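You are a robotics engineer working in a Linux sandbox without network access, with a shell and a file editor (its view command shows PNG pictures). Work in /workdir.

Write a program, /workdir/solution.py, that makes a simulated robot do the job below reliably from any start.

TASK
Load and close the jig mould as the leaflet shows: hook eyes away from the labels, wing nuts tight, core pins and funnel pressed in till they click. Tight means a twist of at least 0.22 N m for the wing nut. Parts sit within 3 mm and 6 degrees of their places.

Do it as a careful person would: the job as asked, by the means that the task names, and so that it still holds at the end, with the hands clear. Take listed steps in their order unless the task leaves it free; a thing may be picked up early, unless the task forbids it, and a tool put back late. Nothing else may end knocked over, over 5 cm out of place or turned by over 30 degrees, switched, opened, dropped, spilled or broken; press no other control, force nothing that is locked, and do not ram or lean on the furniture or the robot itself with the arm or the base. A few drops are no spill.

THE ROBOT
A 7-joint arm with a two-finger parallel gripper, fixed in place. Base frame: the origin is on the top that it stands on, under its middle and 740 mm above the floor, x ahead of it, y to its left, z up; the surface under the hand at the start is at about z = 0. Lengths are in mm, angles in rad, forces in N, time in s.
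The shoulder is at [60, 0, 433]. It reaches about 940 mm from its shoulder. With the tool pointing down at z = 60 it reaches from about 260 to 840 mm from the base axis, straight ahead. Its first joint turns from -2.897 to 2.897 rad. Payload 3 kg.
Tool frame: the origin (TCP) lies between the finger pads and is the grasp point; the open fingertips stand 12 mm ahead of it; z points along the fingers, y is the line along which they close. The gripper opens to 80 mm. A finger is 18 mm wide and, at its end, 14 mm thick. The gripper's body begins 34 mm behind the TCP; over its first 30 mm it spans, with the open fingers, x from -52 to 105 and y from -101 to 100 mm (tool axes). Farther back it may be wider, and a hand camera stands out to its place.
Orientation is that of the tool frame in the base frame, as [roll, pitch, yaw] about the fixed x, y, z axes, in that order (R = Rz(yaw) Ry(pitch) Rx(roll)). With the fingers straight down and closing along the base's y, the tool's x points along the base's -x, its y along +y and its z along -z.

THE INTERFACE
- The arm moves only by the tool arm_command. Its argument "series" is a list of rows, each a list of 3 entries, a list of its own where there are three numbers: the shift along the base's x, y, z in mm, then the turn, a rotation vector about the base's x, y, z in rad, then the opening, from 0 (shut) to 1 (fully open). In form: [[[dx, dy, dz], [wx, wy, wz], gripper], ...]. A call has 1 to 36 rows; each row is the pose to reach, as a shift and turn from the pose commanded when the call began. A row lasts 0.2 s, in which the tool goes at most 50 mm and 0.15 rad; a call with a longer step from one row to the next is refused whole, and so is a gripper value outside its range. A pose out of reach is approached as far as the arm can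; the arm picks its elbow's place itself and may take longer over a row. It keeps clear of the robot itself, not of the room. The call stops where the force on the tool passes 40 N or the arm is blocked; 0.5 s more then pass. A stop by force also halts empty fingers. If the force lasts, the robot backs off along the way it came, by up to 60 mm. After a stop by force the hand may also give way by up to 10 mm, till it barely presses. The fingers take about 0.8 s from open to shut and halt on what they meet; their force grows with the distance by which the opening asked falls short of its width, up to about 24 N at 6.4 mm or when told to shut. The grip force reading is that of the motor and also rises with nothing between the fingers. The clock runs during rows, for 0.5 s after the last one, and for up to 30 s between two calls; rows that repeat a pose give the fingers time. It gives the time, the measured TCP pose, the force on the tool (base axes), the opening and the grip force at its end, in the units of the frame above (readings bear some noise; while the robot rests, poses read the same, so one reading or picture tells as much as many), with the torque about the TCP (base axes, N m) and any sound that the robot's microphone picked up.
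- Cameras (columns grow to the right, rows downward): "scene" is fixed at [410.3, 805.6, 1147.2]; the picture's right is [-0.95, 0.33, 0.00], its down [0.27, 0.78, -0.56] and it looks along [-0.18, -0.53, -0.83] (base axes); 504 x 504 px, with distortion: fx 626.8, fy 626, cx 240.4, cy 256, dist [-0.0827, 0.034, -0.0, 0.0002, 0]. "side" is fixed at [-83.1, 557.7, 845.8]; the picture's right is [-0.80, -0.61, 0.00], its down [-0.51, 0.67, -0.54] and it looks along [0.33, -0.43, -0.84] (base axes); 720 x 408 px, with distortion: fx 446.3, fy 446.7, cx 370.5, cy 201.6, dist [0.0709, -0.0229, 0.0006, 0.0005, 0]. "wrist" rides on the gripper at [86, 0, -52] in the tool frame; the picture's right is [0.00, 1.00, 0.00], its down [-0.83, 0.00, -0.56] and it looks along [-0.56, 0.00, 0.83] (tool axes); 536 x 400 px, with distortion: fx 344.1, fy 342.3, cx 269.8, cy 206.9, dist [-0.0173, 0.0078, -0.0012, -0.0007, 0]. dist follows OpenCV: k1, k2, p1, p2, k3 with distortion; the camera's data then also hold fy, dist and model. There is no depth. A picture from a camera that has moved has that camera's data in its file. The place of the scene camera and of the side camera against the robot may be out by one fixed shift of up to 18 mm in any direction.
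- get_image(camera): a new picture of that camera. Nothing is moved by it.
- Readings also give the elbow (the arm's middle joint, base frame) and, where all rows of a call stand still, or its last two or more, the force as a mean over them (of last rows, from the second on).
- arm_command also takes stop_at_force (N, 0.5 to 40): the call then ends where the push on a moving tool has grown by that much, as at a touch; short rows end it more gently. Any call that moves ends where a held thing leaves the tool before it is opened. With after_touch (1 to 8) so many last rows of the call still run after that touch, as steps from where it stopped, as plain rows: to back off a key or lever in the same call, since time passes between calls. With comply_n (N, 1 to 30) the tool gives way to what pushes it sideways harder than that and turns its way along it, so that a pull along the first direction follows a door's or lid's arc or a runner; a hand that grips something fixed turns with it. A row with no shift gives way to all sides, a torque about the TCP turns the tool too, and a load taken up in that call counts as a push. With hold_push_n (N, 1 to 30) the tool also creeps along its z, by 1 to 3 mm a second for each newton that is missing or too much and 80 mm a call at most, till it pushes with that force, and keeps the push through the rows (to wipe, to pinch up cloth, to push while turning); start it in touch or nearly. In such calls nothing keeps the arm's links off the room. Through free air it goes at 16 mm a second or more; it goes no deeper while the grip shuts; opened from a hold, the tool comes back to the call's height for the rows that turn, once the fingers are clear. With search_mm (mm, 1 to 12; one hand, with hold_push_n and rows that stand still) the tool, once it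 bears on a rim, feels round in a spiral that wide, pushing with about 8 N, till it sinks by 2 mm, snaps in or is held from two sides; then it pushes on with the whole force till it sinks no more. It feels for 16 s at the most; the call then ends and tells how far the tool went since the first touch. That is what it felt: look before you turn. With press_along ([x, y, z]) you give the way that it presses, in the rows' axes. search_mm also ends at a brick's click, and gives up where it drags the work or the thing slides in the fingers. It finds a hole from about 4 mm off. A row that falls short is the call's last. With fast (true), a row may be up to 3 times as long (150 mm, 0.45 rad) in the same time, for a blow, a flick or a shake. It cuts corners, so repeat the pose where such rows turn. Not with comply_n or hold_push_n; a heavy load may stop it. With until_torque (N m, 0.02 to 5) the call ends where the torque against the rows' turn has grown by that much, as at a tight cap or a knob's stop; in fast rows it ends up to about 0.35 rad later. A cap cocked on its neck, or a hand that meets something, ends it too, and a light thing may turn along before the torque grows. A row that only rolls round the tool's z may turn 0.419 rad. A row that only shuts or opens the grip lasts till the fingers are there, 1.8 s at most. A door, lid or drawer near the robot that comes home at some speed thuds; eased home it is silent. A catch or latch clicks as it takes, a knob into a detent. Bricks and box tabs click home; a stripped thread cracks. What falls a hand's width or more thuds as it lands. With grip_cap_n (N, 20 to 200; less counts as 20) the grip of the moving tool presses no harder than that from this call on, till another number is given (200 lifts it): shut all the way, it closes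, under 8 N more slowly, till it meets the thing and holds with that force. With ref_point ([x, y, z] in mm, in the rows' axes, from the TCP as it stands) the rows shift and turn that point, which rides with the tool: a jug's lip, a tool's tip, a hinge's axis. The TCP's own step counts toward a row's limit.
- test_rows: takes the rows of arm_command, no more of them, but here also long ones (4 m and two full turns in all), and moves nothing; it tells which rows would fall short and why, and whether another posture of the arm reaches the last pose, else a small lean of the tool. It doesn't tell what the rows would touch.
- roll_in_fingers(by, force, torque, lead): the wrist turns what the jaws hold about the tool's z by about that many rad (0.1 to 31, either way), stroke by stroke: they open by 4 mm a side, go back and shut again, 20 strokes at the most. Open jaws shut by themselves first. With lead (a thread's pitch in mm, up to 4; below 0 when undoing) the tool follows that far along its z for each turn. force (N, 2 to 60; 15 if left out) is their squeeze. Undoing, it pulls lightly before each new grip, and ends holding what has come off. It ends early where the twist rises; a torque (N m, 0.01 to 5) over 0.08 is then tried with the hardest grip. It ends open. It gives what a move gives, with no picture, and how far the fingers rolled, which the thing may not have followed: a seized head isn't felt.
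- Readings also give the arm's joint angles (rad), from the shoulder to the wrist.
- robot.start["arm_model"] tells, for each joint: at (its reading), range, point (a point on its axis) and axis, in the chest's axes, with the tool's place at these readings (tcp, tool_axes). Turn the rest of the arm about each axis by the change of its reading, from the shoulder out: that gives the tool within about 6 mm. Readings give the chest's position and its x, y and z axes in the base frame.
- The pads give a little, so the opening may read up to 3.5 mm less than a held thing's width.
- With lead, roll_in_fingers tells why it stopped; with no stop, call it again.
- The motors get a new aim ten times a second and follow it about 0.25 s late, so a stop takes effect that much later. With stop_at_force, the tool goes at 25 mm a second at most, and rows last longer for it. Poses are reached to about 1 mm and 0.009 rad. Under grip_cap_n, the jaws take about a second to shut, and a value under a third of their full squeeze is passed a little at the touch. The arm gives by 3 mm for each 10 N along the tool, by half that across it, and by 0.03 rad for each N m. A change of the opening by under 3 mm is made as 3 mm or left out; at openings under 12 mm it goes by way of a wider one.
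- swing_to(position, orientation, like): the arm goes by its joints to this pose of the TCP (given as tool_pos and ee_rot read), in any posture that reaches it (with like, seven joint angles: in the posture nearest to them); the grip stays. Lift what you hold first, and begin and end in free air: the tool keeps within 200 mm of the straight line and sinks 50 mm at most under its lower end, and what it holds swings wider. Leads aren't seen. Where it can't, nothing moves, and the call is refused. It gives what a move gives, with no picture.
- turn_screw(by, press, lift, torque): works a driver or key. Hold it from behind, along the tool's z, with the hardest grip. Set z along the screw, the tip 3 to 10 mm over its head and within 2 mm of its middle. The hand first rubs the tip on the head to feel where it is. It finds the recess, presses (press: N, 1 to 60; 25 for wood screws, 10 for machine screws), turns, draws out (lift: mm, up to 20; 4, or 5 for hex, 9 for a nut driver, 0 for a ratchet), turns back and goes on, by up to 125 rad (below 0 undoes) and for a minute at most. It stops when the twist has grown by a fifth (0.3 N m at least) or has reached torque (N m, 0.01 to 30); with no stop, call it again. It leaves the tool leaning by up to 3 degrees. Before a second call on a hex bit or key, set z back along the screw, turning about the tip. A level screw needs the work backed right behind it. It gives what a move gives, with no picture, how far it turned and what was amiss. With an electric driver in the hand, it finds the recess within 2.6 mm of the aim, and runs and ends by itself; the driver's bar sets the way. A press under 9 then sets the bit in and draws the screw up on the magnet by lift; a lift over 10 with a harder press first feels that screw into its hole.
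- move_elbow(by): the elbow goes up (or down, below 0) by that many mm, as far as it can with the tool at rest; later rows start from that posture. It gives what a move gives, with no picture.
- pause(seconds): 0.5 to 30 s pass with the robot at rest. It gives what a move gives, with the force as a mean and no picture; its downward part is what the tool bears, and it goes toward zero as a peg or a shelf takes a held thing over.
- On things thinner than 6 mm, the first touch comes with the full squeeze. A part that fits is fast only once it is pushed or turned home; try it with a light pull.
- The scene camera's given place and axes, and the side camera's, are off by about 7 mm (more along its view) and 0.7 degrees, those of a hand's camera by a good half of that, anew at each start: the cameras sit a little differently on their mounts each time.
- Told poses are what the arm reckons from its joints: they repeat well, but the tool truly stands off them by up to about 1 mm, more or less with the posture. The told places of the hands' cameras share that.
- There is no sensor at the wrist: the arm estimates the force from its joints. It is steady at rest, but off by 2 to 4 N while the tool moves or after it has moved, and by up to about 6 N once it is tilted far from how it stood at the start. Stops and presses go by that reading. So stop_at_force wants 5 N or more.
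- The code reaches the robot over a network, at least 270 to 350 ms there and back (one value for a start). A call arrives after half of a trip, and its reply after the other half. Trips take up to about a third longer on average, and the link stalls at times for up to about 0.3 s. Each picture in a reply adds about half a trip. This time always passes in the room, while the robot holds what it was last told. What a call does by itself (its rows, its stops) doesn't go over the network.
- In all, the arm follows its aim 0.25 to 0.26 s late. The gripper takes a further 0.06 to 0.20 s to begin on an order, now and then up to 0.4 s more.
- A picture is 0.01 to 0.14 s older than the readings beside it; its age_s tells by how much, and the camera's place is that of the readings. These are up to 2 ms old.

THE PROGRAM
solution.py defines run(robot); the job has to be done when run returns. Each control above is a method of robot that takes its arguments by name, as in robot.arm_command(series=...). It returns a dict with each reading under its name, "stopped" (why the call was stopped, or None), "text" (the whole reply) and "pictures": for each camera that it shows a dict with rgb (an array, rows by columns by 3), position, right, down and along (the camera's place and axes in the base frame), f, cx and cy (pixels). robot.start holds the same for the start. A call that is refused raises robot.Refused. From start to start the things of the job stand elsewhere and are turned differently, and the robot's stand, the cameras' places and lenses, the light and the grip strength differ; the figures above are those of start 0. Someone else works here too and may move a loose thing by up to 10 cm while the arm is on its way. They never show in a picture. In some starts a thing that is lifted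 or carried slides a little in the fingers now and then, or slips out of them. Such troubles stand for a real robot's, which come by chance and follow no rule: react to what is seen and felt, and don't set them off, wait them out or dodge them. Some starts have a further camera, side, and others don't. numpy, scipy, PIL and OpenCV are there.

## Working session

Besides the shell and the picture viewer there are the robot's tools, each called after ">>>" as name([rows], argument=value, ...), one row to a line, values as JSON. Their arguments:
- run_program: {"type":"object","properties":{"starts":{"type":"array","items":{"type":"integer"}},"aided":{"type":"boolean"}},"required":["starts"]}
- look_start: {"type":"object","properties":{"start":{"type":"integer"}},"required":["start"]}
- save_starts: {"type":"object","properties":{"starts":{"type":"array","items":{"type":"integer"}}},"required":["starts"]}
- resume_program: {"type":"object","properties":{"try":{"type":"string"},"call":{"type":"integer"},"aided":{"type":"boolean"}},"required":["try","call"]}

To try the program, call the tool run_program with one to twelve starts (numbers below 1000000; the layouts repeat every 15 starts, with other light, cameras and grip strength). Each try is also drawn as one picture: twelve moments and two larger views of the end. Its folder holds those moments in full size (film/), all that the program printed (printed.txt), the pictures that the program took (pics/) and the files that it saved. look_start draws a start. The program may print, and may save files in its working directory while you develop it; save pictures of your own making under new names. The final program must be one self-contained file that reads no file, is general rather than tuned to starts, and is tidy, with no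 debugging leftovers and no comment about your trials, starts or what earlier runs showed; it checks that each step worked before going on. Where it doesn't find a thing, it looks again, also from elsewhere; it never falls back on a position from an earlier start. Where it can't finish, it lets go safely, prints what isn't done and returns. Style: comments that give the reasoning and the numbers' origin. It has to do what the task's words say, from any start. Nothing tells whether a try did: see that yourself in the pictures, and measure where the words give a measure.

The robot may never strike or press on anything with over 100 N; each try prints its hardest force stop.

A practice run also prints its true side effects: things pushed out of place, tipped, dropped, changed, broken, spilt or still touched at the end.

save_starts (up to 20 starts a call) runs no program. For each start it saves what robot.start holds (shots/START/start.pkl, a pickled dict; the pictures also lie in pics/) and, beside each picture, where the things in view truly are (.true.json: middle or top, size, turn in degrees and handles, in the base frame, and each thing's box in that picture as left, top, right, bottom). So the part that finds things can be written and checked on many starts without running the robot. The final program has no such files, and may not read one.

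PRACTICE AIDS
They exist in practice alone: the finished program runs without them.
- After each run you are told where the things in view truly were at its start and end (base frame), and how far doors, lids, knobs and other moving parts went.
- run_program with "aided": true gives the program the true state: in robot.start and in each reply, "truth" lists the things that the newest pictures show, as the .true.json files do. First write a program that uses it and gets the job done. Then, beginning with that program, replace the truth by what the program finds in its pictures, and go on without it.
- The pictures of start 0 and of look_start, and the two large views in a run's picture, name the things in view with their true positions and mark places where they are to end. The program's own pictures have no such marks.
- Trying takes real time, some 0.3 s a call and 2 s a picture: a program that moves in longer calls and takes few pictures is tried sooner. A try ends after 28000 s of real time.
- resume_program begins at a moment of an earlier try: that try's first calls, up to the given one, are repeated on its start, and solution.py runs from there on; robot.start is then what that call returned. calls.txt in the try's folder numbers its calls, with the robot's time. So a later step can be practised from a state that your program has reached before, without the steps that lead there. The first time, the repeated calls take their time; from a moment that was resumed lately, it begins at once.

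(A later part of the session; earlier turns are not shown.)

```bash
cd /workdir && wc -l src/*.py && cat src/d_arm.py
```

```text
   177 src/a_geometry.py
   207 src/b_shapes.py
   410 src/c_vision.py
   281 src/d_arm.py
   447 src/e_bench.py
   481 src/f_hands.py
   499 src/g_job.py
  2502 total
# ----------------------------------------------------------------------------------------------
# The arm
# ----------------------------------------------------------------------------------------------

class Chain:
    """The arm's joints. The controller follows a path with the least joint motion, and so does this."""

    def __init__(self, start):
        model, chest = start["arm_model"], np.array(start["chest position"])
        self.zero = np.array(model["at"])
        self.low, self.high = np.array(model["range"]).T
        self.points, self.axes = np.array(model["point"]) + chest, unit(model["axis"])
        self.tcp, self.tool = np.array(model["tcp"]) + chest, np.array(model["tool_axes"]).T

    def forward(self, joints):
        """For each posture: the tool's place and axes, the Jacobian (m, rad) and the joints' places."""
        rotation, shift = np.tile(np.eye(3), (len(joints), 1, 1)), np.zeros((len(joints), 3))
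        points, axes = [], []
        for point, axis, angle in zip(self.points, self.axes, (joints - self.zero).T):
            points.append(rotation @ point + shift)
            axes.append(rotation @ axis)
            rotation = rotation @ Rotation.from_rotvec(angle[:, None] * axis).as_matrix()
            shift = points[-1] - rotation @ point
        tcp, points, axes = rotation @ self.tcp + shift, np.stack(points, 1), np.stack(axes, 1)
        jacobian = np.concatenate([np.cross(axes, tcp[:, None] - points) / 1000, axes], 2).transpose(0, 2, 1)
        return tcp, rotation @ self.tool, jacobian, points

    def follow(self, joints, path):
        """The postures at the path's end and the worst strain on the way, for each first posture."""
        joints = np.atleast_2d(joints).astype(float)
        worst = np.zeros(len(joints))
        for place in path:
            for _ in range(3):
                tcp, rotation, jacobian, points = self.forward(joints)
                spin = Rotation.from_matrix(place[:3, :3] @ rotation.transpose(0, 2, 1)).as_rotvec()
                error = np.c_[(place[:3, 3] - tcp) / 1000, spin]
                across = jacobian.transpose(0, 2, 1)
                joints = joints + (across @ np.linalg.solve(jacobian @ across + 1e-4 * np.eye(6), error[..., None]))[..., 0]
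            worst = np.maximum(worst, self.strain(joints, points) + 9 * (np.abs(error).max(1) > 0.015))
        return joints, worst

    def strain(self, joints, points):
        """0 for an easy posture, 1 and more with a joint at its end or the elbow swung down low."""
        room = np.minimum(joints - self.low, self.high - joints) - 0.03
        wanted = np.array([0.4, 0.3, 0.4, 0.15, 0.3, 0.2, 0.4])
        return np.maximum((1 - room / wanted).clip(0).max(1) ** 2, (620 - points[:, 3, 2]).clip(0) ** 2 / 220 ** 2)

    def alternatives(self, joints, place):
        """Two chains of postures, one each way, that leave the tool where it is."""
        postures = np.array([joints, joints], float)
        way = np.array([[1.0], [-1.0]]) * np.linalg.svd(self.forward(postures[:1])[2])[2][0, -1]
        chains, alive = ([], []), [True, True]
        limit = max(1, self.follow(joints, [place])[1][0])
        for _ in range(40):
            free = np.linalg.svd(self.forward(postures)[2])[2][:, -1]
            way = free * np.sign((free * way).sum(1, keepdims=True))
            postures, strain = self.follow(postures + 0.15 * way, [place])
            for side in (0, 1):
                alive[side] = alive[side] and strain[side] < limit
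                if alive[side]:
                    chains[side].append(postures[side])
        return chains


class Arm:
    """Moves the tool. Every move counts from where the tool is measured to be."""

    def __init__(self, robot):
        self.robot, self.chain, self.reading = robot, Chain(robot.start), robot.start
        self.opening = min(80.0, self.width)
        self.clicked = False  # whether the microphone has heard something snap in
        self.error = np.zeros(3)  # of the told place, up to 1 mm; the latest picture's data tell it

    @property
    def place(self):
        result = pose(*self.reading["tool_pos"] + self.error)
        result[:3, :3] = Rotation.from_euler("xyz", self.reading["ee_rot"]).as_matrix()
        return result

    @property
    def height(self):
        return self.place[2, 3]

    @property
    def width(self):
        return self.reading["width"]

    @property
    def joints(self):
        return np.array(self.reading["joint angles"])

    def rows(self, poses):
        rows, start, last = [], self.place, np.zeros(3)
        for place in poses:
            spin = turn_between(start, place)
            last = min((spin, spin - 2 * PI * unit(spin)), key=lambda v: np.linalg.norm(v - last))
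            shift = place[:3, 3] - start[:3, 3]
            shift = np.round(shift) if place is poses[-1] else shift  # the arm moves in whole millimetres
            rows.append([shift.tolist(), last.tolist(), self.opening / 80])
        return rows

    def command(self, poses, **options):
        """One call with a row for each pose. Tells whether it was stopped."""
        self.reading = self.robot.arm_command(series=self.rows(poses), **options)
        self.clicked |= any(sound in self.reading["text"].partition("heard")[2] for sound in ("snap", "click"))
        return bool(self.reading["stopped"])

    def reaches(self, path):
        """Ask the robot whether it can follow the path from where it stands."""
        poses = between(self.place, path, 45)
        stride = len(poses) // 36 + 1
        reply = self.robot.test_rows(series=self.rows(poses[::-stride][::-1]))
        return "would fall short" not in reply["text"]

    def go(self, *path, step=40):
        """Move through free air, step mm in each row of 0.2 s."""
        poses = between(self.place, path, step)
        for first in range(0, len(poses), 22):  # 22 rows stay under half a turn
            part = poses[first:first + 22]
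            stopped = self.command(part)
            if not stopped and distance(self.place, part[-1]) > 2:  # the arm had been sprung by a push
                stopped = self.command(between(self.place, part[-1:], step)[:22])
            if stopped:
                raise Trouble("the arm " + self.reading["stopped"].partition(";")[0])
            if distance(self.place, part[-1]) > 4:
                raise FellShort("the arm did not get there")

    def rise(self, z, step=20):
        """Go straight up; where the reach ends, go on aslant towards the middle of the arm's range."""
        if self.height < z - 1:
            try:
                self.go(at_height(self.place, z), step=step)
            except FellShort:
                radius, azimuth = to_polar(self.place)[:2]
                aside = 45 * np.sign(450 - radius) * np.array([np.cos(azimuth), np.sin(azimuth)])
                self.go(shifted(at_height(self.place, z), *aside), step=step)
            except Trouble:  # a jolt in leaving a part: it counts only if a slow move is stopped too
                if self.lower(min(z, self.height + 10), force=12):
                    raise
                self.go(at_height(self.place, z), step=step)

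    def trim(self, goal):
        """Correct the pose, unless it is within half of the arm's steps of 1 mm and 0.0087 rad."""
        spin = np.round(0.95 * turn_between(self.place, goal) / 0.0087) * 0.0087
        if not spin.any() and np.abs(goal - self.place)[:3, 3].max() < 0.56:
            return False
        trimmed = turn(spin) @ self.place
        trimmed[:3, 3] = goal[:3, 3]
        self.go(trimmed, step=10)
        return True

    def feel(self, goal, step=1.6, force=6):
        """Go straight to the goal unless something is touched, and tell whether it was.

        A touch on something rigid peaks at about 14 N for each mm of the row's length.
        """
        poses = between(self.place, [goal], step)
        return any(self.command(poses[first:first + 36], stop_at_force=force) for first in range(0, len(poses), 36))

    def lower(self, z, step=1.6, force=6):
        return self.feel(at_height(self.place, z), step, force)

    def press(self, force, rows, path=(), **options):
        """Push downwards with that force for so many rows, then along the path."""
        self.command([self.place] * rows + list(path), hold_push_n=force, press_along=[0, 0, -1], **options)

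    def bear_down(self, force, rows):
        """Build the push up by 6 N at a time.

        The hand creeps the faster the more force is missing, and so strikes hard where a tight part gives way.
        """
        for stage in np.arange(force, 9, -6)[::-1]:
            self.press(float(stage), rows if stage == force else 2)
            if self.reading["stopped"]:
                return

    def ease(self):
        """Take the push off slowly, so that nothing springs: the arm gives 0.3 mm for each newton."""
        if self.reading["force"][2] > 5:
            self.command(between(self.place, [shifted(self.place, z=0.3 * (self.reading["force"][2] - 2))], 2))

    def grip(self, opening):
        self.opening = float(np.clip(opening, 0, 80))
        self.command([self.place])
        return self.width

    def swing(self, postures):
        """Go through other postures at the same tool pose, in steps that keep the tool within 5 mm."""
        position, angles = list(self.reading["tool_pos"]), list(self.reading["ee_rot"])
        for posture in postures[::-5][::-1]:
            try:
                self.reading = self.robot.swing_to(position=position, orientation=angles, like=posture.tolist())
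            except self.robot.Refused:
                return

    def relax(self):
        """With a joint at its end, take an easier posture at the same tool pose."""
        def strain(postures):
            return self.chain.follow(postures, [self.place])[1][0]

        if strain(self.joints) > 0.85:
            swings = [chain[:k + 1] for chain in self.chain.alternatives(self.joints, self.place) for k in range(len(chain))]
            self.swing(min(swings, key=lambda swing: strain(swing[-1]) + 0.02 * len(swing), default=[]))

    def routes(self, start, joints, goal, then, clear):
        """Ways from start to goal after which the poses `then` are in reach, the easiest first.

        Each is (cost, first leg, change of posture, second leg, last posture). Close to its column the
        arm must hold its wrist outwards, far away inwards; about 350 mm out the forearm is upright and
        either is possible, so the posture is changed there.
        """
        here, there = to_polar(start), to_polar(goal)
        rest = between(goal, then, 40)
        found = []

        def leg(a, b):
            """Close to the column the hand has no room to turn: it then goes straight out and straight in."""
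            corners = [a, *(np.r_[max(end[0], 280), end[1:]] for end in (a, b)), b]
            ways = arc(a, b), [place for ends in zip(corners, corners[1:]) for place in arc(*ends)]
            return next((way for way in ways if clear(way)), None)

        for way in (0, 1):
            change = wrapped(there[3] - here[3])
            there[3] = here[3] + change - way * 2 * PI * np.sign(change)
            effort = 0.05 * abs(there[3] - here[3])
            direct = leg(here, there)
            if direct:
                end, strain = self.chain.follow(joints, direct + rest)
                found.append((strain[0] + effort, strain[0], direct, [], [], end[0]))
                if found[-1][0] < 0.3:
                    break
            for radius in (350, 270):
                middle = np.r_[radius, (here + there)[1:4] / 2, 0, 0]
                first, second = leg(here, middle), leg(middle, there)
                if not first or not second:
                    continue
                halfway, first_strain = self.chain.follow(joints, first)
                if first_strain[0] >= 1:
                    continue
                chains = self.chain.alternatives(halfway[0], first[-1])
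                swings = [[]] + [chain[:k + 1] for chain in chains for k in range(1, len(chain), 2)]
                ends, strains = self.chain.follow([(swing or halfway)[-1] for swing in swings], second + rest)
                for swing, end, strain in zip(swings, ends, np.maximum(strains, first_strain[0])):
                    found.append((strain + effort + 0.15 + 0.01 * len(swing), strain, first, swing, second, end))
        # The last joint's range is lopsided: with the fifth wound the other way, little of it is left.
        found.sort(key=lambda route: route[0] + 0.2 * max(0, route[-1][4] - 0.5))
        return [route[:1] + route[2:] for route in found if route[1] < 1]

    def change_posture(self, goal, then, clear):
        """Take a posture from which a route leads to the goal. Tells whether there was one."""
        chains = self.chain.alternatives(self.joints, self.place)
        swings = [chain[:len(chain) * share // 4] for share in (1, 2, 3) for chain in chains if len(chain) > 3]
        swing = next((swing for swing in swings if self.routes(self.place, swing[-1], goal, then, clear)), [])
        self.swing(swing)
        return bool(swing)

    def travel(self, goal, then, clear, step=40):
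        """Take the easiest route that the robot itself finds in reach; plan anew if it ends in a poor posture."""
        changed = False
        for _ in range(4):
            self.relax()
            routes = self.routes(self.place, self.joints, goal, then, clear)[:6]
            route = next((route for route in routes if self.reaches(route[1] + ([] if route[2] else route[3] + list(then)))), None)
            if route is None:
                if changed or not clear([goal]) or not self.change_posture(goal, then, clear):
                    break
                changed = True
                continue
            _, first, swing, second, _ = route
            try:
                self.go(*first, step=step)
                self.swing(swing)
                if not swing or self.reaches(second + list(then)):
                    self.go(*second, step=step)
                    if not then or self.reaches(then):
                        return
            except FellShort:
                continue
        raise NoWay("no way to that pose")
```

```bash
cd /workdir && cat src/a_geometry.py src/b_shapes.py; cat dev/seg.sh dev/ev.sh dev/lg.sh dev/res.sh dev/build.sh; cat dev/dbg.py
```

```text
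"""Load and close the jig mould.

The leaflet's order is kept: inserts, hooks, dowels, cover, washers, wing nuts, core pins, funnel.

Everything is measured with the wrist camera, by fitting the edges of the parts' shapes to its
pictures. A part is measured from close by before it is gripped, then again in the fingers together
with the mould, and a third time in its place after it was let go. Lengths are in mm, angles in rad,
forces in N. A pose is a 4 x 4 matrix in the robot's base frame unless its name says otherwise.
"""
import contextlib
import itertools

import cv2
import numpy as np
from scipy.ndimage import map_coordinates
from scipy.spatial.transform import Rotation

PI = np.pi
inverse = np.linalg.inv


class Trouble(Exception):
    """A step did not work out; the caller may try it again or give up."""


class NoWay(Trouble):
    """The arm cannot get to a pose."""


class FellShort(NoWay):
    """The arm's reach has ended on its way."""


class Lost(Trouble):
    """A thing is not where it was thought to be."""


# ----------------------------------------------------------------------------------------------
# Poses and boxes
# ----------------------------------------------------------------------------------------------

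DOWN = np.diag([-1.0, 1.0, -1.0, 1.0])  # the tool with its fingers down and its camera towards -x
AXIS = np.array([60.0, 0.0])  # where the arm's first joint stands


def pose(x=0.0, y=0.0, z=0.0, yaw=0.0):
    c, s = np.cos(yaw), np.sin(yaw)
    return np.array([[c, -s, 0, x], [s, c, 0, y], [0, 0, 1, z], [0, 0, 0, 1.0]])


def turn(vector):
    """The pose that turns by a rotation vector."""
    result = np.eye(4)
    result[:3, :3] = cv2.Rodrigues(np.array(vector, float))[0]
    return result


def hand(x, y, z, yaw, lean=0.0):
    """A tool pose; at yaw 0 the camera is on the -x side, and a lean over 0 lifts the camera."""
    return pose(x, y, z, yaw) @ DOWN @ turn([0, lean, 0])


def shifted(place, x=0.0, y=0.0, z=0.0):
    """The pose moved along the base's axes."""
    return pose(x, y, z) @ place


def at_height(place, z):
    return shifted(place, z=z - place[2, 3])


def spun(place, angle):
    """The pose turned about the upright through its own origin."""
    return pose(*place[:3, 3], angle) @ pose(*-place[:3, 3]) @ place


def apply(place, points):
    return np.asarray(points, float) @ place[:3, :3].T + place[:3, 3]


def yaw_of(place):
    """The heading, taken from the y axis, which a lean of the hand leaves level."""
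    return np.arctan2(-place[0, 1], place[1, 1])


def tilt_of(place):
    return np.arccos(min(1.0, abs(place[2, 2])))


def turn_between(a, b):
    return Rotation.from_matrix(b[:3, :3] @ a[:3, :3].T).as_rotvec()


def distance(a, b):
    return np.linalg.norm(a[:3, 3] - b[:3, 3])


def wrapped(angle):
    return (angle + PI) % (2 * PI) - PI


def unit(vectors):
    vectors = np.asarray(vectors, float)
    return vectors / np.maximum(np.linalg.norm(vectors, axis=-1, keepdims=True), 1e-9)


def between(start, path, step, step_angle=0.13):
    """Poses along straight lines through the path, at most step mm and step_angle rad apart."""
    poses = []
    for end in path:
        spin, shift = turn_between(start, end), end[:3, 3] - start[:3, 3]
        count = int(np.ceil(max(np.linalg.norm(shift) / step, np.linalg.norm(spin) / step_angle, 1)))
        for share in np.arange(1, count + 1) / count:
            poses.append(turn(spin * share) @ start)
            poses[-1][:3, 3] = start[:3, 3] + shift * share
        start = end
    return poses


def to_polar(place):
    """Radius and azimuth about the arm's axis, height, yaw, and the tilt about the tool's x and y."""
    x, y = place[:2, 3] - AXIS
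    tipping = np.cross([0, 0, -1.0], place[:3, 2])
    tipping = unit(tipping) * np.arccos(np.clip(-place[2, 2], -1, 1))
    upright = turn(-tipping) @ place
    return np.r_[np.hypot(x, y), np.arctan2(y, x), place[2, 3], yaw_of(upright), (tipping @ upright[:3, :3])[:2]]


def from_polar(values):
    radius, azimuth, z, yaw, roll, lean = values
    x, y = AXIS + radius * np.array([np.cos(azimuth), np.sin(azimuth)])
    return pose(x, y, z, yaw) @ DOWN @ turn([roll, lean, 0])


def arc(start, end):
    """Poses between two polar ones: the way leads round the robot, not through it."""
    change = np.abs(end - start)
    length = np.linalg.norm([change[0], change[1] * max(start[0], end[0]), change[2]])
    count = int(np.ceil(max(length / 40, np.linalg.norm(change[3:]) / 0.12, 1)))
    return [from_polar(start + (end - start) * k / count) for k in range(1, count + 1)]


def boxes(*spans):
    """Boxes from (x0, x1, y0, y1, z0, z1), each as four rows: middle, then three half edges."""
    spans = np.array(spans, float).reshape(-1, 3, 2)
    return np.concatenate([spans.mean(2)[:, None], np.diff(spans) / 2 * np.eye(3)], 1)


def moved(place, solids):
    result = solids @ place[:3, :3].T
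    result[:, 0] += place[:3, 3]
    return result


def corners_of(solids):
    """The eight corners of each box."""
    return solids[:, None, 0] + np.array(list(itertools.product((-1, 1), repeat=3))) @ solids[:, 1:]


def lowest(place, solids):
    return corners_of(moved(place, solids))[..., 2].min()


def gap(first, second):
    """The least distance between two sets of boxes (a lower bound, by separating axes)."""
    if not len(first) or not len(second):
        return np.inf
    sizes = [np.linalg.norm(solids[:, 1:], axis=(1, 2)) for solids in (first, second)]
    rough = np.linalg.norm(first[:, None, 0] - second[None, :, 0], axis=2) - sizes[0][:, None] - sizes[1]
    i, j = np.nonzero(rough <= max(rough.min(), 30))
    a, b = first[i], second[j]
    axes = unit(np.concatenate([a[:, 1:], b[:, 1:], np.cross(a[:, 1:, None], b[:, None, 1:]).reshape(-1, 9, 3)], 1))
    reach = np.abs(axes @ np.concatenate([a[:, 1:], b[:, 1:]], 1).transpose(0, 2, 1)).sum(2)
    apart = np.abs(np.einsum("nak,nk->na", axes, a[:, 0] - b[:, 0])) - reach
    return np.where(reach > 1e-3, apart, -np.inf).max(1).min()


# ----------------------------------------------------------------------------------------------
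# The shapes of the things, measured in pictures of them. The origin is under a thing's middle;
# on the mould, x runs along the row of pockets and y away from the labels.
# ----------------------------------------------------------------------------------------------

def line(start, end, step=4.0):
    """Samples of an edge, each as a point and a direction. Corners are left out: they are blurred."""
    start, end = np.array(start, float), np.array(end, float)
    count = max(1, round(np.linalg.norm(end - start) / step))
    shares = (np.arange(count)[:, None] + 0.5) / count
    return np.c_[start + (end - start) * shares, np.tile(unit(end - start), (count, 1))]


def outline(corners, z, step=4.0):
    return np.vstack([line((*a, z), (*b, z), step) for a, b in zip(corners, corners[1:])])


def rectangle(x0, x1, y0, y1, z, step=4.0):
    return outline([(x0, y0), (x1, y0), (x1, y1), (x0, y1), (x0, y0)], z, step)


def circle(x, y, z, radius, count=16, first=0.0, last=2 * PI):
    angles = first + (np.arange(count) + 0.5) * (last - first) / count
    c, s = np.cos(angles), np.sin(angles)
    return np.c_[x + radius * c, y + radius * s, 0 * c + z, -s, c, 0 * c]


def ring(radius, z, x=0.0, y=0.0, count=8):
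    return circle(x, y, z, radius, count)[:, :3]


def dots(xs, ys, zs):
    return np.array(list(itertools.product(xs, ys, np.atleast_1d(zs))), float)


class Shape:
    """Sharp edges, and the solid blocks, upright rounds (x, y, radius, z0, z1) and wire of a thing."""

    def __init__(self, edges=(), blocks=(), rounds=(), wire=None, bounds=None):
        self.edges = np.vstack([np.zeros((0, 6)), *edges])
        self.blocks, self.rounds, self.wire = np.reshape(blocks, (-1, 6)), np.reshape(rounds, (-1, 5)), wire
        solids = [*self.blocks, *[(x - r, x + r, y - r, y + r, z0, z1) for x, y, r, z0, z1 in self.rounds]]
        self.boxes = boxes(*solids) if bounds is None else bounds
        corners = corners_of(self.boxes).reshape(-1, 3)
        self.top, self.middle = corners[:, 2].max(), (corners.min(0) + corners.max(0)) / 2
        self.size = np.ptp(corners, axis=0).max() / 2
        rims = [circle(x, y, z, radius)[:, :3] for x, y, radius, *ends in self.rounds for z in ends]
        self.hull = np.vstack([self.edges[:, :3], *rims]) if len(self.rounds) else corners

    def foot(self, place):
        """The height of the lowest point when the thing has that pose."""
        return apply(place, self.hull)[:, 2].min()

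    def contours(self, eye):
        """The sharp edges, and the outlines of the round pieces as seen from the eye."""
        edges = [self.edges]
        for x, y, radius, z0, z1 in self.rounds:
            away = np.hypot(eye[0] - x, eye[1] - y)
            if away > 2 * radius:
                for angle in np.arctan2(eye[1] - y, eye[0] - x) + np.arccos(radius / away) * np.array([-1, 1]):
                    side = x + radius * np.cos(angle), y + radius * np.sin(angle)
                    edges.append(line((*side, z0 + 1.5), (*side, z1 - 1.5), 2.5))
        if self.wire is not None:
            aside = WIRE_RADIUS * unit(np.cross(self.wire[:, 3:], eye - self.wire[:, :3]))
            edges += [self.wire + np.c_[side * aside, 0 * aside] for side in (-1, 1)]
        return np.vstack(edges)

    def hides(self, points, eye, margin):
        """Which points lie behind the thing, grown by the margin, as seen from the eye."""
        ray = eye - points
        ray[np.abs(ray) < 1e-6] = 1e-6
        hidden = np.zeros(len(points), bool)
        for block in self.blocks:
            a, b = (block[::2] - margin - points) / ray, (block[1::2] + margin - points) / ray
            hidden |= np.minimum(a, b).max(1).clip(0) < np.maximum(a, b).min(1).clip(None, 1)
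        for x, y, radius, z0, z1 in self.rounds:
            a, b = (z0 - margin - points[:, 2]) / ray[:, 2], (z1 + margin - points[:, 2]) / ray[:, 2]
            first, last = np.minimum(a, b).clip(0), np.maximum(a, b).clip(None, 1)
            nearest = (((x, y) - points[:, :2]) * ray[:, :2]).sum(1) / (ray[:, :2] ** 2).sum(1)
            closest = points[:, :2] + np.clip(nearest, first, last)[:, None] * ray[:, :2]
            hidden |= (first < last) & (np.linalg.norm(closest - (x, y), axis=1) < radius + margin)
        return hidden


POCKETS = (-72.0, -24.0, 24.0, 72.0)
ENDS = (-113.0, 113.0)  # x of the studs and of the dowels
STUD_Y, DOWEL_Y, LABEL_Y, BOSS_Y = -20.0, 24.0, -45.0, -10.0
PIN_X, PIN_Y = -5.0, 23.2  # a core pin's hole, from the middle of its pocket
WIRE_RADIUS = 1.0

BASE = Shape([rectangle(-130, 130, -52, 52, 26, 6)]
             + [rectangle(x - 16.65, x + 16.65, -36.6, 36.6, 26, 8) for x in POCKETS]
             + [rectangle(x - 17.9, x + 17.9, -50.5, -39.3, 26, 7) for x in POCKETS]
             + [circle(x, DOWEL_Y, 26, 6.25) for x in ENDS],
             [(-130, 130, -52, 52, 0, 26)], [(x, STUD_Y, 3.9, 26, 63) for x in ENDS])
INSERT = Shape([outline([(side * x, y) for x, y in corners], 18, 3) for side in (-1, 1) for corners in
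                ([(0, -36), (16, -36), (16, -3), (11.7, -3), (11.7, -31.8), (0, -31.8)],
                 [(0, 36), (16, 36), (16, 15), (11.7, 15), (11.7, 29.2), (0, 29.2)])]
               + [circle(0, -20, 18, 5.7), rectangle(-16, 16, -36, 36, 0, 3.5)]
               + [line((x, y, 0), (x, y, 18), 2) for x in (-16, 16) for y in (-36, 36)],
               [(-16, 16, -36, 36, 0, 15), (-16, 16, -36, -31.8, 0, 18), (-16, 16, 29.2, 36, 0, 18)],
               bounds=boxes((-16, 16, -36, -3, 0, 18), (-16, 16, 15, 36, 0, 18), (-16, 16, -36, 36, 0, 9)))
HOOK = Shape(wire=np.vstack([line((-9, 26, 1.1), (-9, -16.5, 1.1), 2.5), circle(0, -16.5, 1.1, 9, 12, PI, 2 * PI),
                             line((9, -16.5, 1.1), (8.4, -10, 1.1), 2.5), line((-8, 27, 1.1), (2, 27, 1.1), 1.2),
                             circle(5.9, 27, 1.1, 2.9, 10, -2.4, 2.4)]), bounds=boxes((-10, 10, -26.5, 30.5, 0, 2.2)))
DOWEL = Shape([circle(0, 0, 40, 4.5), circle(0, 0, 38.5, 6), circle(0, 0, 1.3, 6, 24)], rounds=[(0, 0, 6, 1.3, 38.5)],
              bounds=boxes((-6, 6, -6, 6, 0, 40)))
COVER = Shape([rectangle(-130, 130, -38, 38, 10, 5), circle(0, BOSS_Y, 31, 16, 20), circle(0, BOSS_Y, 31, 6.2, 10),
               circle(0, BOSS_Y, 10, 16, 20)]
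              + [circle(x, y, 10, r) for x in ENDS for y, r in ((DOWEL_Y, 6.26), (STUD_Y, 4.67))]
              + [circle(x + PIN_X, PIN_Y, 10, 1.95, 8) for x in POCKETS],
              [(-130, 130, -38, 38, 0, 10)], [(0, BOSS_Y, 16, 10, 31)])
WASHER = Shape([circle(0, 0, 8, 10.35, 28), circle(0, 0, 8, 5.3, 20), circle(0, 0, 0.5, 11, 28)], rounds=[(0, 0, 11, 0, 7.5)])
WING = [(8, 1.7), (11.7, 2), (18.9, 10), (18.9, 18), (16, 21), (10.8, 20.5), (7, 11)]  # its outline, as (x, z)
NUT = Shape([circle(0, 0, 11, 7.3, 28), circle(0, 0, 11, 5.2, 20), circle(0, 0, 0.5, 8, 28)]
            + [line((side * x0, y, z0), (side * x1, y, z1), 3) for side in (-1, 1) for y in (-2, 2)
               for (x0, z0), (x1, z1) in zip(WING, WING[1:])]
            + [line((side * x, -1.5, z), (side * x, 1.5, z), 1.5) for side in (-1, 1) for x, z in WING[1:-1]],
            [(*sorted((side * x0, side * x1)), -2, 2, z0, z1) for side in (-1, 1) for x0, x1, z0, z1 in
             ((7, 12, 2, 12), (10, 19, 10, 18), (11, 16, 6.5, 20.6))],
            [(0, 0, 8, 0, 10.5)], bounds=boxes((-19, 19, -2, 2, 0, 21), (-8, 8, -8, 8, 0, 11)))
# The origins of the pin and of the funnel are under their heads, where their stems begin.
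PIN = Shape([circle(0, 0, 15, 6.3, 24), circle(0, 0, 14.3, 7, 24), circle(0, 0, 0.3, 7, 24), circle(0, 0, -9, 1.8, 8)],
            rounds=[(0, 0, 7, 0, 14.3), (0, 0, 2, -9, 0)])
FUNNEL = Shape([circle(0, 0, 20, 15, 28), circle(0, 0, 20, 12.35, 24), circle(0, 0, 0.3, 15, 28)],
               rounds=[(0, 0, 15, 0, 19.5), (0, 0, 6, -9.5, 0)])
RACK = Shape([rectangle(-88, 88, -30, -8, 18, 6), rectangle(-88, 88, 21, 34, 18, 6)],
             bounds=boxes((-88, 88, -30, -8, 0, 18), (-88, 88, 21, 34, 0, 18), (-88, 88, -30, 34, 0, 6)))
HOLDER = Shape(blocks=[(-94, 94, -50, 50, 0, 15)])  # a little less than the block that the pins, dowels and funnel wait in
IN_HOLES = (DOWEL, PIN, FUNNEL)
SLOPE = np.array([0, np.sin(PI / 6), np.cos(PI / 6)])  # the leaflet leans back by 30 degrees
LEAFLET = Shape([line((-208, 0, 1), (208, 0, 1), 8)]
                + [line((x, 0, 1), (x, 0, 1) + 150 * SLOPE, 5) for x in (-208, 208)],
                bounds=np.array([[153 * SLOPE, (212, 0, 0), 155 * SLOPE, np.cross((2, 0, 0), SLOPE)],
                                 *boxes(*[(-212, 212, y, 180, 0, 1.7 * y) for y in (30, 60, 90, 120)])]))


def fingers(opening):
    """The fingers in the tool's frame. The edges are those of their faces towards the camera."""
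    edges, blocks = [], []
    for side in (-1, 1):
        y = side * opening / 2
        edges += [line((8.75, y + side * out, 7), (8.75, y + side * out, -6), 1.3) for out in (9.4, 14.25)]
< truncated lines 321-343 >
...g(4, 26))],
         [("grey", dots((-122, 122), (-44, 0, 44), 26)), ("grey", dots((-72, -24, 24, 72), (44,), 26)),
          ("not grey", dots([x + aside for x in POCKETS for aside in (-13, 13)], (LABEL_Y,), 26)),
          ("grey", dots((-48, 0, 48), (LABEL_Y,), 26))]),
    Kind("cover", COVER, 0, 2 * PI, 4, [("dark", ring(11, 31, y=BOSS_Y)), ("grey", ring(11, 31, y=BOSS_Y)),
                                        ("not dark", ring(50, 10, y=BOSS_Y))],
         [("grey", dots((-123, -70, 70, 123), (-32, 0, 32), 10)), ("not grey", dots((-142, 142), (-25, 0, 25), 0))]),
    *[Kind(tint + " insert", INSERT, 0, 2 * PI, 2, [("grey", ring(2, 18, y=-20, count=4)), (tint, ring(11, 18, y=-20))],
           [(tint, dots((-12, 12), (0, 16, 32), 18))]) for tint in INSERT_TINTS],
    Kind("hook", HOOK, 18.3, 2 * PI, 1.3, [("thin", dots((0,), (-25.5,), 1.1)), ("wood", ring(16, 1.1, y=-25.5))],
         [("thin", HOOK.wire[17:29:2, :3]), ("thin", dots((-5, 0, 3, 8), (27,), 1.1)),
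          ("thin", dots((-9,), (-14, -10, 4, 14, 22, 25), 1.1)), ("not thin", dots((-13.5, -4.5), (-15, 5, 14, 22), 1.1))]),
    Kind("dowel", DOWEL, 7, 0, 1.5, [("grey", ring(2.5, 40)), ("wood", ring(16, 40, count=12))]),
    Kind("washer", WASHER, 0, 0, 1.5, [("yellow", ring(7.7, 8, count=12)), ("wood", ring(19, 4, count=12))]),
    Kind("wing nut", NUT, 0, PI, 1.5, [("not wood", ring(6, 11, count=12)), ("wood", ring(27, 10, count=12))],
         [("steel", np.vstack([ring(6, 11), dots((-15, -13, 13, 15), (0,), 19)]))]),
    Kind("core pin", PIN, 18, 0, 1.5, [("grey", ring(4.5, 15)), ("white", ring(4.5, 15)), ("wood", ring(19, 10, count=12))]),
    Kind("funnel", FUNNEL, 18, 0, 2, [("orange", ring(12, 20, count=12)), ("not orange", ring(25, 18, count=12))]),
    Kind("leaflet", LEAFLET, 0, 2 * PI, 8, [("grey", dots((0,), (4,), 7))],
         [("wood", dots((-200, -160, 160, 200), (-8,), 0)), ("grey", dots((-199, -100, 100, 199), (4,), 7)),
          ("grey", np.vstack([dots((-199, -100, 0, 100, 199), (up / 2,), up * 0.87) for up in (50, 100)])),
          ("not grey", np.vstack([dots((-220, 220), (0,), 0), dots((-220, 220), (15,), 26)]))]),
]}


# How a part may come to rest after a fall, as (its pose, the turn after which that looks the same).
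ON_SIDE, ON_END, ON_HEAD = turn([0, PI / 2, 0]), turn([PI / 2, 0, 0]), turn([0, PI, 0])
UPRIGHT, ROUND = (np.eye(4), 2 * PI), (np.eye(4), 0)
# For each part: the tint that sets it off from the table, and its ways to rest.
FALLEN = {
    **{tint + " insert": (tint, [UPRIGHT, (ON_HEAD, PI), *[(rest, 2 * PI) for rest in (ON_SIDE, ON_SIDE.T, ON_END, ON_END.T)]])
       for tint in INSERT_TINTS},
    "hook": ("thin", [UPRIGHT, (ON_HEAD, 2 * PI)]),
    "dowel": ("pale", [ROUND, (ON_SIDE, PI)]),
    "cover": ("grey", [UPRIGHT]),
    "washer": ("yellow", [ROUND, (ON_SIDE, PI)]),
    "wing nut": ("pale", [(np.eye(4), PI), (ON_END, 2 * PI)]),
    "core pin": ("pale", [ROUND, (ON_SIDE, 2 * PI), (ON_HEAD, 0)]),
    "funnel": ("orange", [ROUND, (ON_SIDE, 2 * PI), (ON_HEAD, 0)]),
}


seg () 
{ 
    W=${W:-150} dev/lg.sh $1 | awk -v a="== $2 " -v b="== $3 " 'index($0,b){exit} index($0,a){f=1} f'
}
#!/bin/bash
# ev.sh prefix : events of each run
cd /workdir; for d in runs/$1*; do echo "## $d $(grep '==' $d/log.txt | tail -1)"; grep '==\|!!' $d/log.txt | awk '/==/{s=$3} /!!/{print "  s" s, $0}' | sed 's/!! //; s/Trying again: //; s/; the commanded pose.*//' | cut -c1-${W:-130}; done
#!/bin/bash
# lg.sh [run prefix] : compact log
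cd /workdir; d=$(ls -d runs/$1* | tail -1); echo $d
sed -e 's/stopped in row \([0-9]*\): the force on the tool changed.*/TOUCH\1/; s/stopped in row \([0-9]*\): the force on the tool passed.*/LIMIT\1/; s/stop_at_force/sf/; s/hold_push_n/hp/; s/[{}'"'"']//g; s/  */ /g; s/\[ /[/g; s/ \]/]/g' $d/log.txt | cut -c1-${W:-150}
#!/bin/bash
# usage: res.sh rundir step [extra python line]   -> builds solution.py for resume and prints the call number
cd /workdir; f=$(ls -d runs/$1* | head -1); st=$(find $f -name "state_$(printf %02d $2).pk")
dev/build.sh dev/dbg.py
python - "$st" >> solution.py <<'P'
import sys,zlib,base64
print('STATE =',repr(base64.b64encode(zlib.compress(open(sys.argv[1],'rb').read())).decode()))
P
echo "$3" >> solution.py; echo $f; grep -h "== $2 " $(find $f -name log.txt)
#!/bin/bash
cd /workdir; cat src/*.py "$@" > solution.py


# ---- development only
import pickle as _pk, time as _tm, functools as _ft, traceback as _tb
np.set_printoptions(precision=2, suppress=True, linewidth=200)
_LOG = open('log.txt', 'w'); _S = dict(n=0, calls=0, truth=[], job=None, t0=_tm.process_time(), w0=_tm.time())
def L(*a): print(f"[{_S['calls']}]", *a, file=_LOG, flush=True)
def P6(T): return np.r_[T[:3, 3], np.degrees(Rotation.from_matrix(T[:3, :3]).as_euler('xyz'))].round(1)
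_TN = {'mould base': 'mould base', 'cover': 'mould cover', 'hook': 'heavy jig hook', 'dowel': 'dowel pin', 'washer': 'thick washer', 'wing nut': 'wing nut'}
_H = {'mould base': 31.5, 'cover': 15.8, 'hook': 1.1, 'dowel': 20, 'washer': 4, 'wing nut': 10.5}
def vs(thing):
    c = apply(thing.place, [0, 0, _H.get(thing.name, 9)])
    T = [t for t in _S['truth'] if t['name'] == _TN.get(thing.name, 'cavity insert' if 'insert' in thing.name else '')]
    if not T: return ''
    t = min(T, key=lambda t: np.linalg.norm(c - t['centre']))
    return f"err {(c - t['centre']).round(1)} {np.degrees(wrapped(yaw_of(thing.place) - np.radians(t['yaw']))) if thing.name in KINDS and KINDS[thing.name].period else 0:.1f}"
class _Robot:
    def __init__(s, r): s.r = r; s.start = r.start; s.Refused = r.Refused
    def __getattr__(s, name):
        f = getattr(s.r, name)
        def call(**k):
            _S['calls'] += 1; r = f(**k)
            if r.get('truth'): _S['truth'] = r['truth']
            if name == 'arm_command':
                o = {a: b for a, b in k.items() if a not in ('series', 'press_along')}
                x = [w for w in ('heard', 'left the tool', 'out of reach') if w in r['text']]
                if o.keys() - {'until_torque'} or x or r['stopped'] or np.hypot(*r['force'][:2]) > 10:
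                    L('   cmd', o, 'z', round(r['tool_pos'][2] + _S['job'].arm.error[2], 1), 'F', r['force'], 'T', r['torque'][2], 'w', r['width'], (r['stopped'] or '')[:60], *[r['text'][r['text'].index(w):][:30].split('\n')[0] for w in x])
                if 'left the tool' in r['text'] and _S['job'].bench.held: L('!! DROP', _S['job'].bench.held.name, 'at', r['tool_pos'], 't', r['time_s'], r['text'][r['text'].find('heard'):][:60] if 'heard' in r['text'] else '')
            if name == 'swing_to': L('   swing', r['joint angles'])
            if name == 'test_rows' and 'short' in r['text'] and TESTS: L('   test', len(k['series']), r['text'][:330].replace('\n', ' '))
            return r
        return call
def _wrap(cls, name, after=None, before=None):
    f = getattr(cls, name)
    @_ft.wraps(f)
    def g(self, *a, **k):
        if before: before(self, *a, **k)
        r = f(self, *a, **k)
        if after: after(self, r, *a, **k)
        return r
    setattr(cls, name, g)
def _look(b, v, without=None):
    _S['n'] += 1
    c = dict(v.picture, tool=v.tool, width=v.opening, mount=b.mount, wood=b.wood, truth=_S['truth'], call=_S['calls'], in_hand=b.in_hand,
             things=[(t.name, t.place, t.seat, t is b.held, t is without or t.astray) for t in b.things])
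    _pk.dump(c, open(f"v{_S['n']:03d}.pkl", 'wb'))
_wrap(Bench, 'look', _look)
def _survey(b, r, wanted):
    L('survey', len(b.views), 'views; mount', P6(inverse(TOLD_MOUNT) @ b.mount), 'strangers', len(b.strangers), 'cpu', round(_tm.process_time() - _S['t0']))
    L('   ', '; '.join(f"{t.name} {t.place[0,3]:.0f},{t.place[1,3]:.0f},{np.degrees(yaw_of(t.place)):.0f}" for t in b.things if t.seat is None))
_wrap(Bench, 'survey', _survey)
_wrap(Bench, 'measure', lambda b, r, t, *a: L(f" v{_S['n']} measure", t.name, r, vs(t)))
_wrap(Bench, 'fit_mould', lambda b, r, v: L(f" v{_S['n']} mould", round(r, 2), b.mould.place[:3, 3], round(np.degrees(yaw_of(b.mould.place)), 2)))
_wrap(Bench, 'measure_held', lambda b, r, v: L(f" v{_S['n']} held", round(r, 2), P6(b.in_hand @ _S['job'].hands.grip.place), vs(b.held)))
_wrap(Hands, 'pick', lambda h, r, t, g: L(' picked', t.name, P6(g.place), 'w', h.arm.width, 'q', h.arm.joints))
_wrap(Hands, 'let_go', None, lambda h, s, m: L(' let go at', round(h.above(s), 1)))
_wrap(Job, 'push_home', lambda j, r, *a: L(' pushed', round(r, 1), j.arm.clicked))
_wrap(Job, 'inspect', lambda j, r, t: L(f" v{_S['n']} inspect", None if r is None else P6(r), vs(t)))
_wrap(Job, 'measure_nut', lambda j, r, t: L(f" v{_S['n']} nut gap", round(r, 2), round(np.degrees(yaw_of(t.place))), vs(t)))
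_wrap(Job, 'leave_nut', lambda j, r, t, a: L(f" stroke {(a - yaw_of(j.arm.place) + .3) % (2 * PI) - .3:.1f} borne {r:.2f} w {_S['w']}"), lambda j, *a: _S.update(w=j.arm.width))
_wrap(Hands, 'draw_mould', None, lambda h, g, n: L(' draw to', g))
_wrap(Hands, 'put_back', None, lambda h: L(' put back'))
_wrap(Job, 'wrist_range', lambda j, r: L(' range', np.array(r)))
_wrap(Bench, 'follow', lambda b, r, t, *a: L(f" v{_S['n']} follow", t.name, P6(t.place), vs(t)))
_wrap(Hands, 'slide', lambda h, r, t, s, *a: L(' slid', t.name, np.array(s), r), lambda h, t, s, *a: L(' slide', t.name, P6(t.place), np.array(s)))
_SH = {k: v for k, v in globals().items() if isinstance(v, Shape)}
class _P(_pk.Pickler):
    def persistent_id(s, o):
        if isinstance(o, Shape): return next(k for k, v in _SH.items() if v is o)
        if isinstance(o, _Robot): return 'robot'
        if isinstance(o, View): return 'view'
        if isinstance(o, (Job, Arm, Bench, Hands)): return type(o).__name__
        if isinstance(o, (Thing, Chain, Grip)):
            if id(o) in s.seen: return ('ref', id(o))
            s.seen[id(o)] = o; return ('obj', id(o), type(o).__name__, o.__dict__)
def _save(job, k):
    with open(f'state_{k:02d}.pk', 'wb') as f:
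        p = _P(f); p.seen = {}
        p.dump(dict(step=k, call=_S['calls'], n=_S['n'], parts=[{a: b for a, b in o.__dict__.items() if a != 'reading'} for o in (job, job.arm, job.bench, job.hands)]))
def _load(job, robot):
    import io, base64, zlib
    seen = {}
    class U(_pk.Unpickler):
        def persistent_load(s, i):
            if isinstance(i, str): return {**_SH, 'robot': robot, 'view': None, 'Job': job, 'Arm': job.arm, 'Bench': job.bench, 'Hands': job.hands}[i]
            if i[0] == 'obj':
                seen[i[1]] = o = object.__new__(globals()[i[2]]); o.__dict__.update(i[3])
            return seen[i[1]]
    d = U(io.BytesIO(zlib.decompress(base64.b64decode(STATE)))).load()
    for o, p in zip((job, job.arm, job.bench, job.hands), d['parts']): o.__dict__.update(p)
    job.bench.views = []; _S.update(calls=d['call'], n=d['n']); return d['step']
_wrap(Bench, 'find_again', lambda b, r, t, s: L(f" v{_S['n']} refound", t.name, P6(t.place), vs(t), 'cpu', round(_tm.process_time() - _S['t0'])), lambda b, t, s: L(f" v{_S['n']} seek", t.name, t.middle))
_wrap(Hands, 'set_aside', None, lambda h, roll, w: L(' set aside', roll))
_wrap(Hands, 'set_down', None, lambda h, p: L(' set down', P6(p)))
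_wrap(Hands, 'close_on', lambda h, r, t, g, *a: L(' closed', t.name, 'w', h.arm.width, 'of', g.width))
_steps = Job.steps
def _logged(job):
    first = _load(job, job.arm.robot) if STATE else 0
    S = [(k, s) for k, s in enumerate(_steps(job))][first:STOP]
    _S['todo'] = [(k, s[0]) for k, s in S if k not in SKIP]
    return [s for k, s in S if k not in SKIP]
Job.steps = _logged
_persist = Job.persist
def _go_on(job, *a):
    k, name = _S['todo'].pop(0); _save(job, k); _S['k'] = k
    L('==', k, name, 't', job.arm.reading['time_s'], 'cpu', round(_tm.process_time() - _S['t0']), 'wall', round(_tm.time() - _S['w0']), _tm.strftime('%H:%M') if k < 1 else '')
    if not GO_ON: return _persist(job, *a)
    try: _persist(job, *a)
    except Exception as e:
        L('!! FAILED', repr(e), _tb.format_exc()[-500:] if not isinstance(e, Trouble) else '')
        try: job.empty_hand()
        except Exception as e: L('!! FAILED to empty', repr(e)); job.bench.held = None
Job.persist = _go_on
_chain = Chain.__init__
Chain.__init__ = lambda c, start: None if STATE else _chain(c, start)
_wrap(Job, '__init__', lambda j, r, *a: _S.update(job=j))
_run, _print = run, print
def print(*a, **k):
    if 'file' in k: _print(*a, **k)
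    elif _S['job'] and _S['calls'] and isinstance(_S['job'].arm.robot, _Robot): L('!!', *a)
    else: _print(*a, **k)
def run(robot):
    try: _run(_Robot(robot))
    except Exception: print(_tb.format_exc()[-1200:])
    L('== end t', _S['job'].arm.reading['time_s'], 'cpu', round(_tm.process_time() - _S['t0']), 'wall', round(_tm.time() - _S['w0']))
STOP, STATE, SKIP, TESTS, GO_ON = None, None, (), False, False
# drops put in on purpose, to practise the recovery (development only)
INJECT = 0
import random as _rd
_bring = Hands.bring
_seek = seek_fallen
def seek_fallen(*a):
    r = _seek(*a); L('   seen', *[f"{s:.2f}@{apply(p, KINDS[a[0]].shape.middle).round()}" for s, p in r[:3]]); return r
def _dropping(h, seat, hover):
    arm, bench = h.arm, h.bench
    if 'rng' not in _S:
        _S['rng'] = _rd.Random(int(arm.robot.start['pictures']['wrist']['rgb'].sum()))
        _S['drops'] = set(INJECT if isinstance(INJECT, tuple) else [_S['rng'].choice(g) for g in INJECT] if INJECT else ())
    rng = _S['rng']
    if _S['k'] not in _S['drops']: return _bring(h, seat, hover)
    _S['drops'].remove(_S['k'])
    there = h.seat_options(bench.held.shape, seat, inverse(bench.in_hand))[0][2]
    a, b = to_polar(arm.place), to_polar(raised(there)); b[3] = a[3] + wrapped(b[3] - a[3])
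    f = rng.choice(WHERE); p = a + (b - a) * f
    if f < 0:
        low = shifted(h.origin @ h.grip.place, z=19); arm.go(at_height(low, arm.height), low, step=15)
        arm.reading = arm.robot.arm_command(series=[[[0, 0, 8. * k], [0, 0, 0], min(1., (arm.width + 8) / 80)] for k in range(1, 5)]); arm.opening = arm.width
        L('!! INJECTED', bench.held.name, 'lift', arm.place[:2, 3].round()); raise Trouble('injected')
    if bench.held.shape is not COVER and rng.random() < .3: p[5] = rng.choice([.6, -.35]); p[2] += 10
    if f > .99: p[0] += rng.uniform(-10, 30); p[1] += rng.uniform(-.12, .12)
    with contextlib.suppress(NoWay): bench.travel(from_polar(p))
    d = rng.choice([5, 15, 30]) * unit(np.array([rng.uniform(-1, 1), rng.uniform(-1, 1)]) * .2 + unit((there - from_polar(a))[:2, 3]))
    with contextlib.suppress(Trouble): arm.go(shifted(arm.place, *-2 * d))
    rows = [[[*(d * k).tolist(), 0.], [0, 0, 0], 0. if k < 2 else min(1., (arm.width + 14) / 80)] for k in range(1, 5)]
    arm.reading = arm.robot.arm_command(series=rows); arm.opening = arm.width
    L('!! INJECTED', bench.held.name, 'f', f, arm.place[:2, 3].round(), 'lean', round(p[5], 2))
    raise Trouble('injected')
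Hands.bring = _dropping
WHERE = (-1, -1, -1, 0, .25, .5, .7, .85, 1.)
import warnings; warnings.simplefilter('ignore')
```

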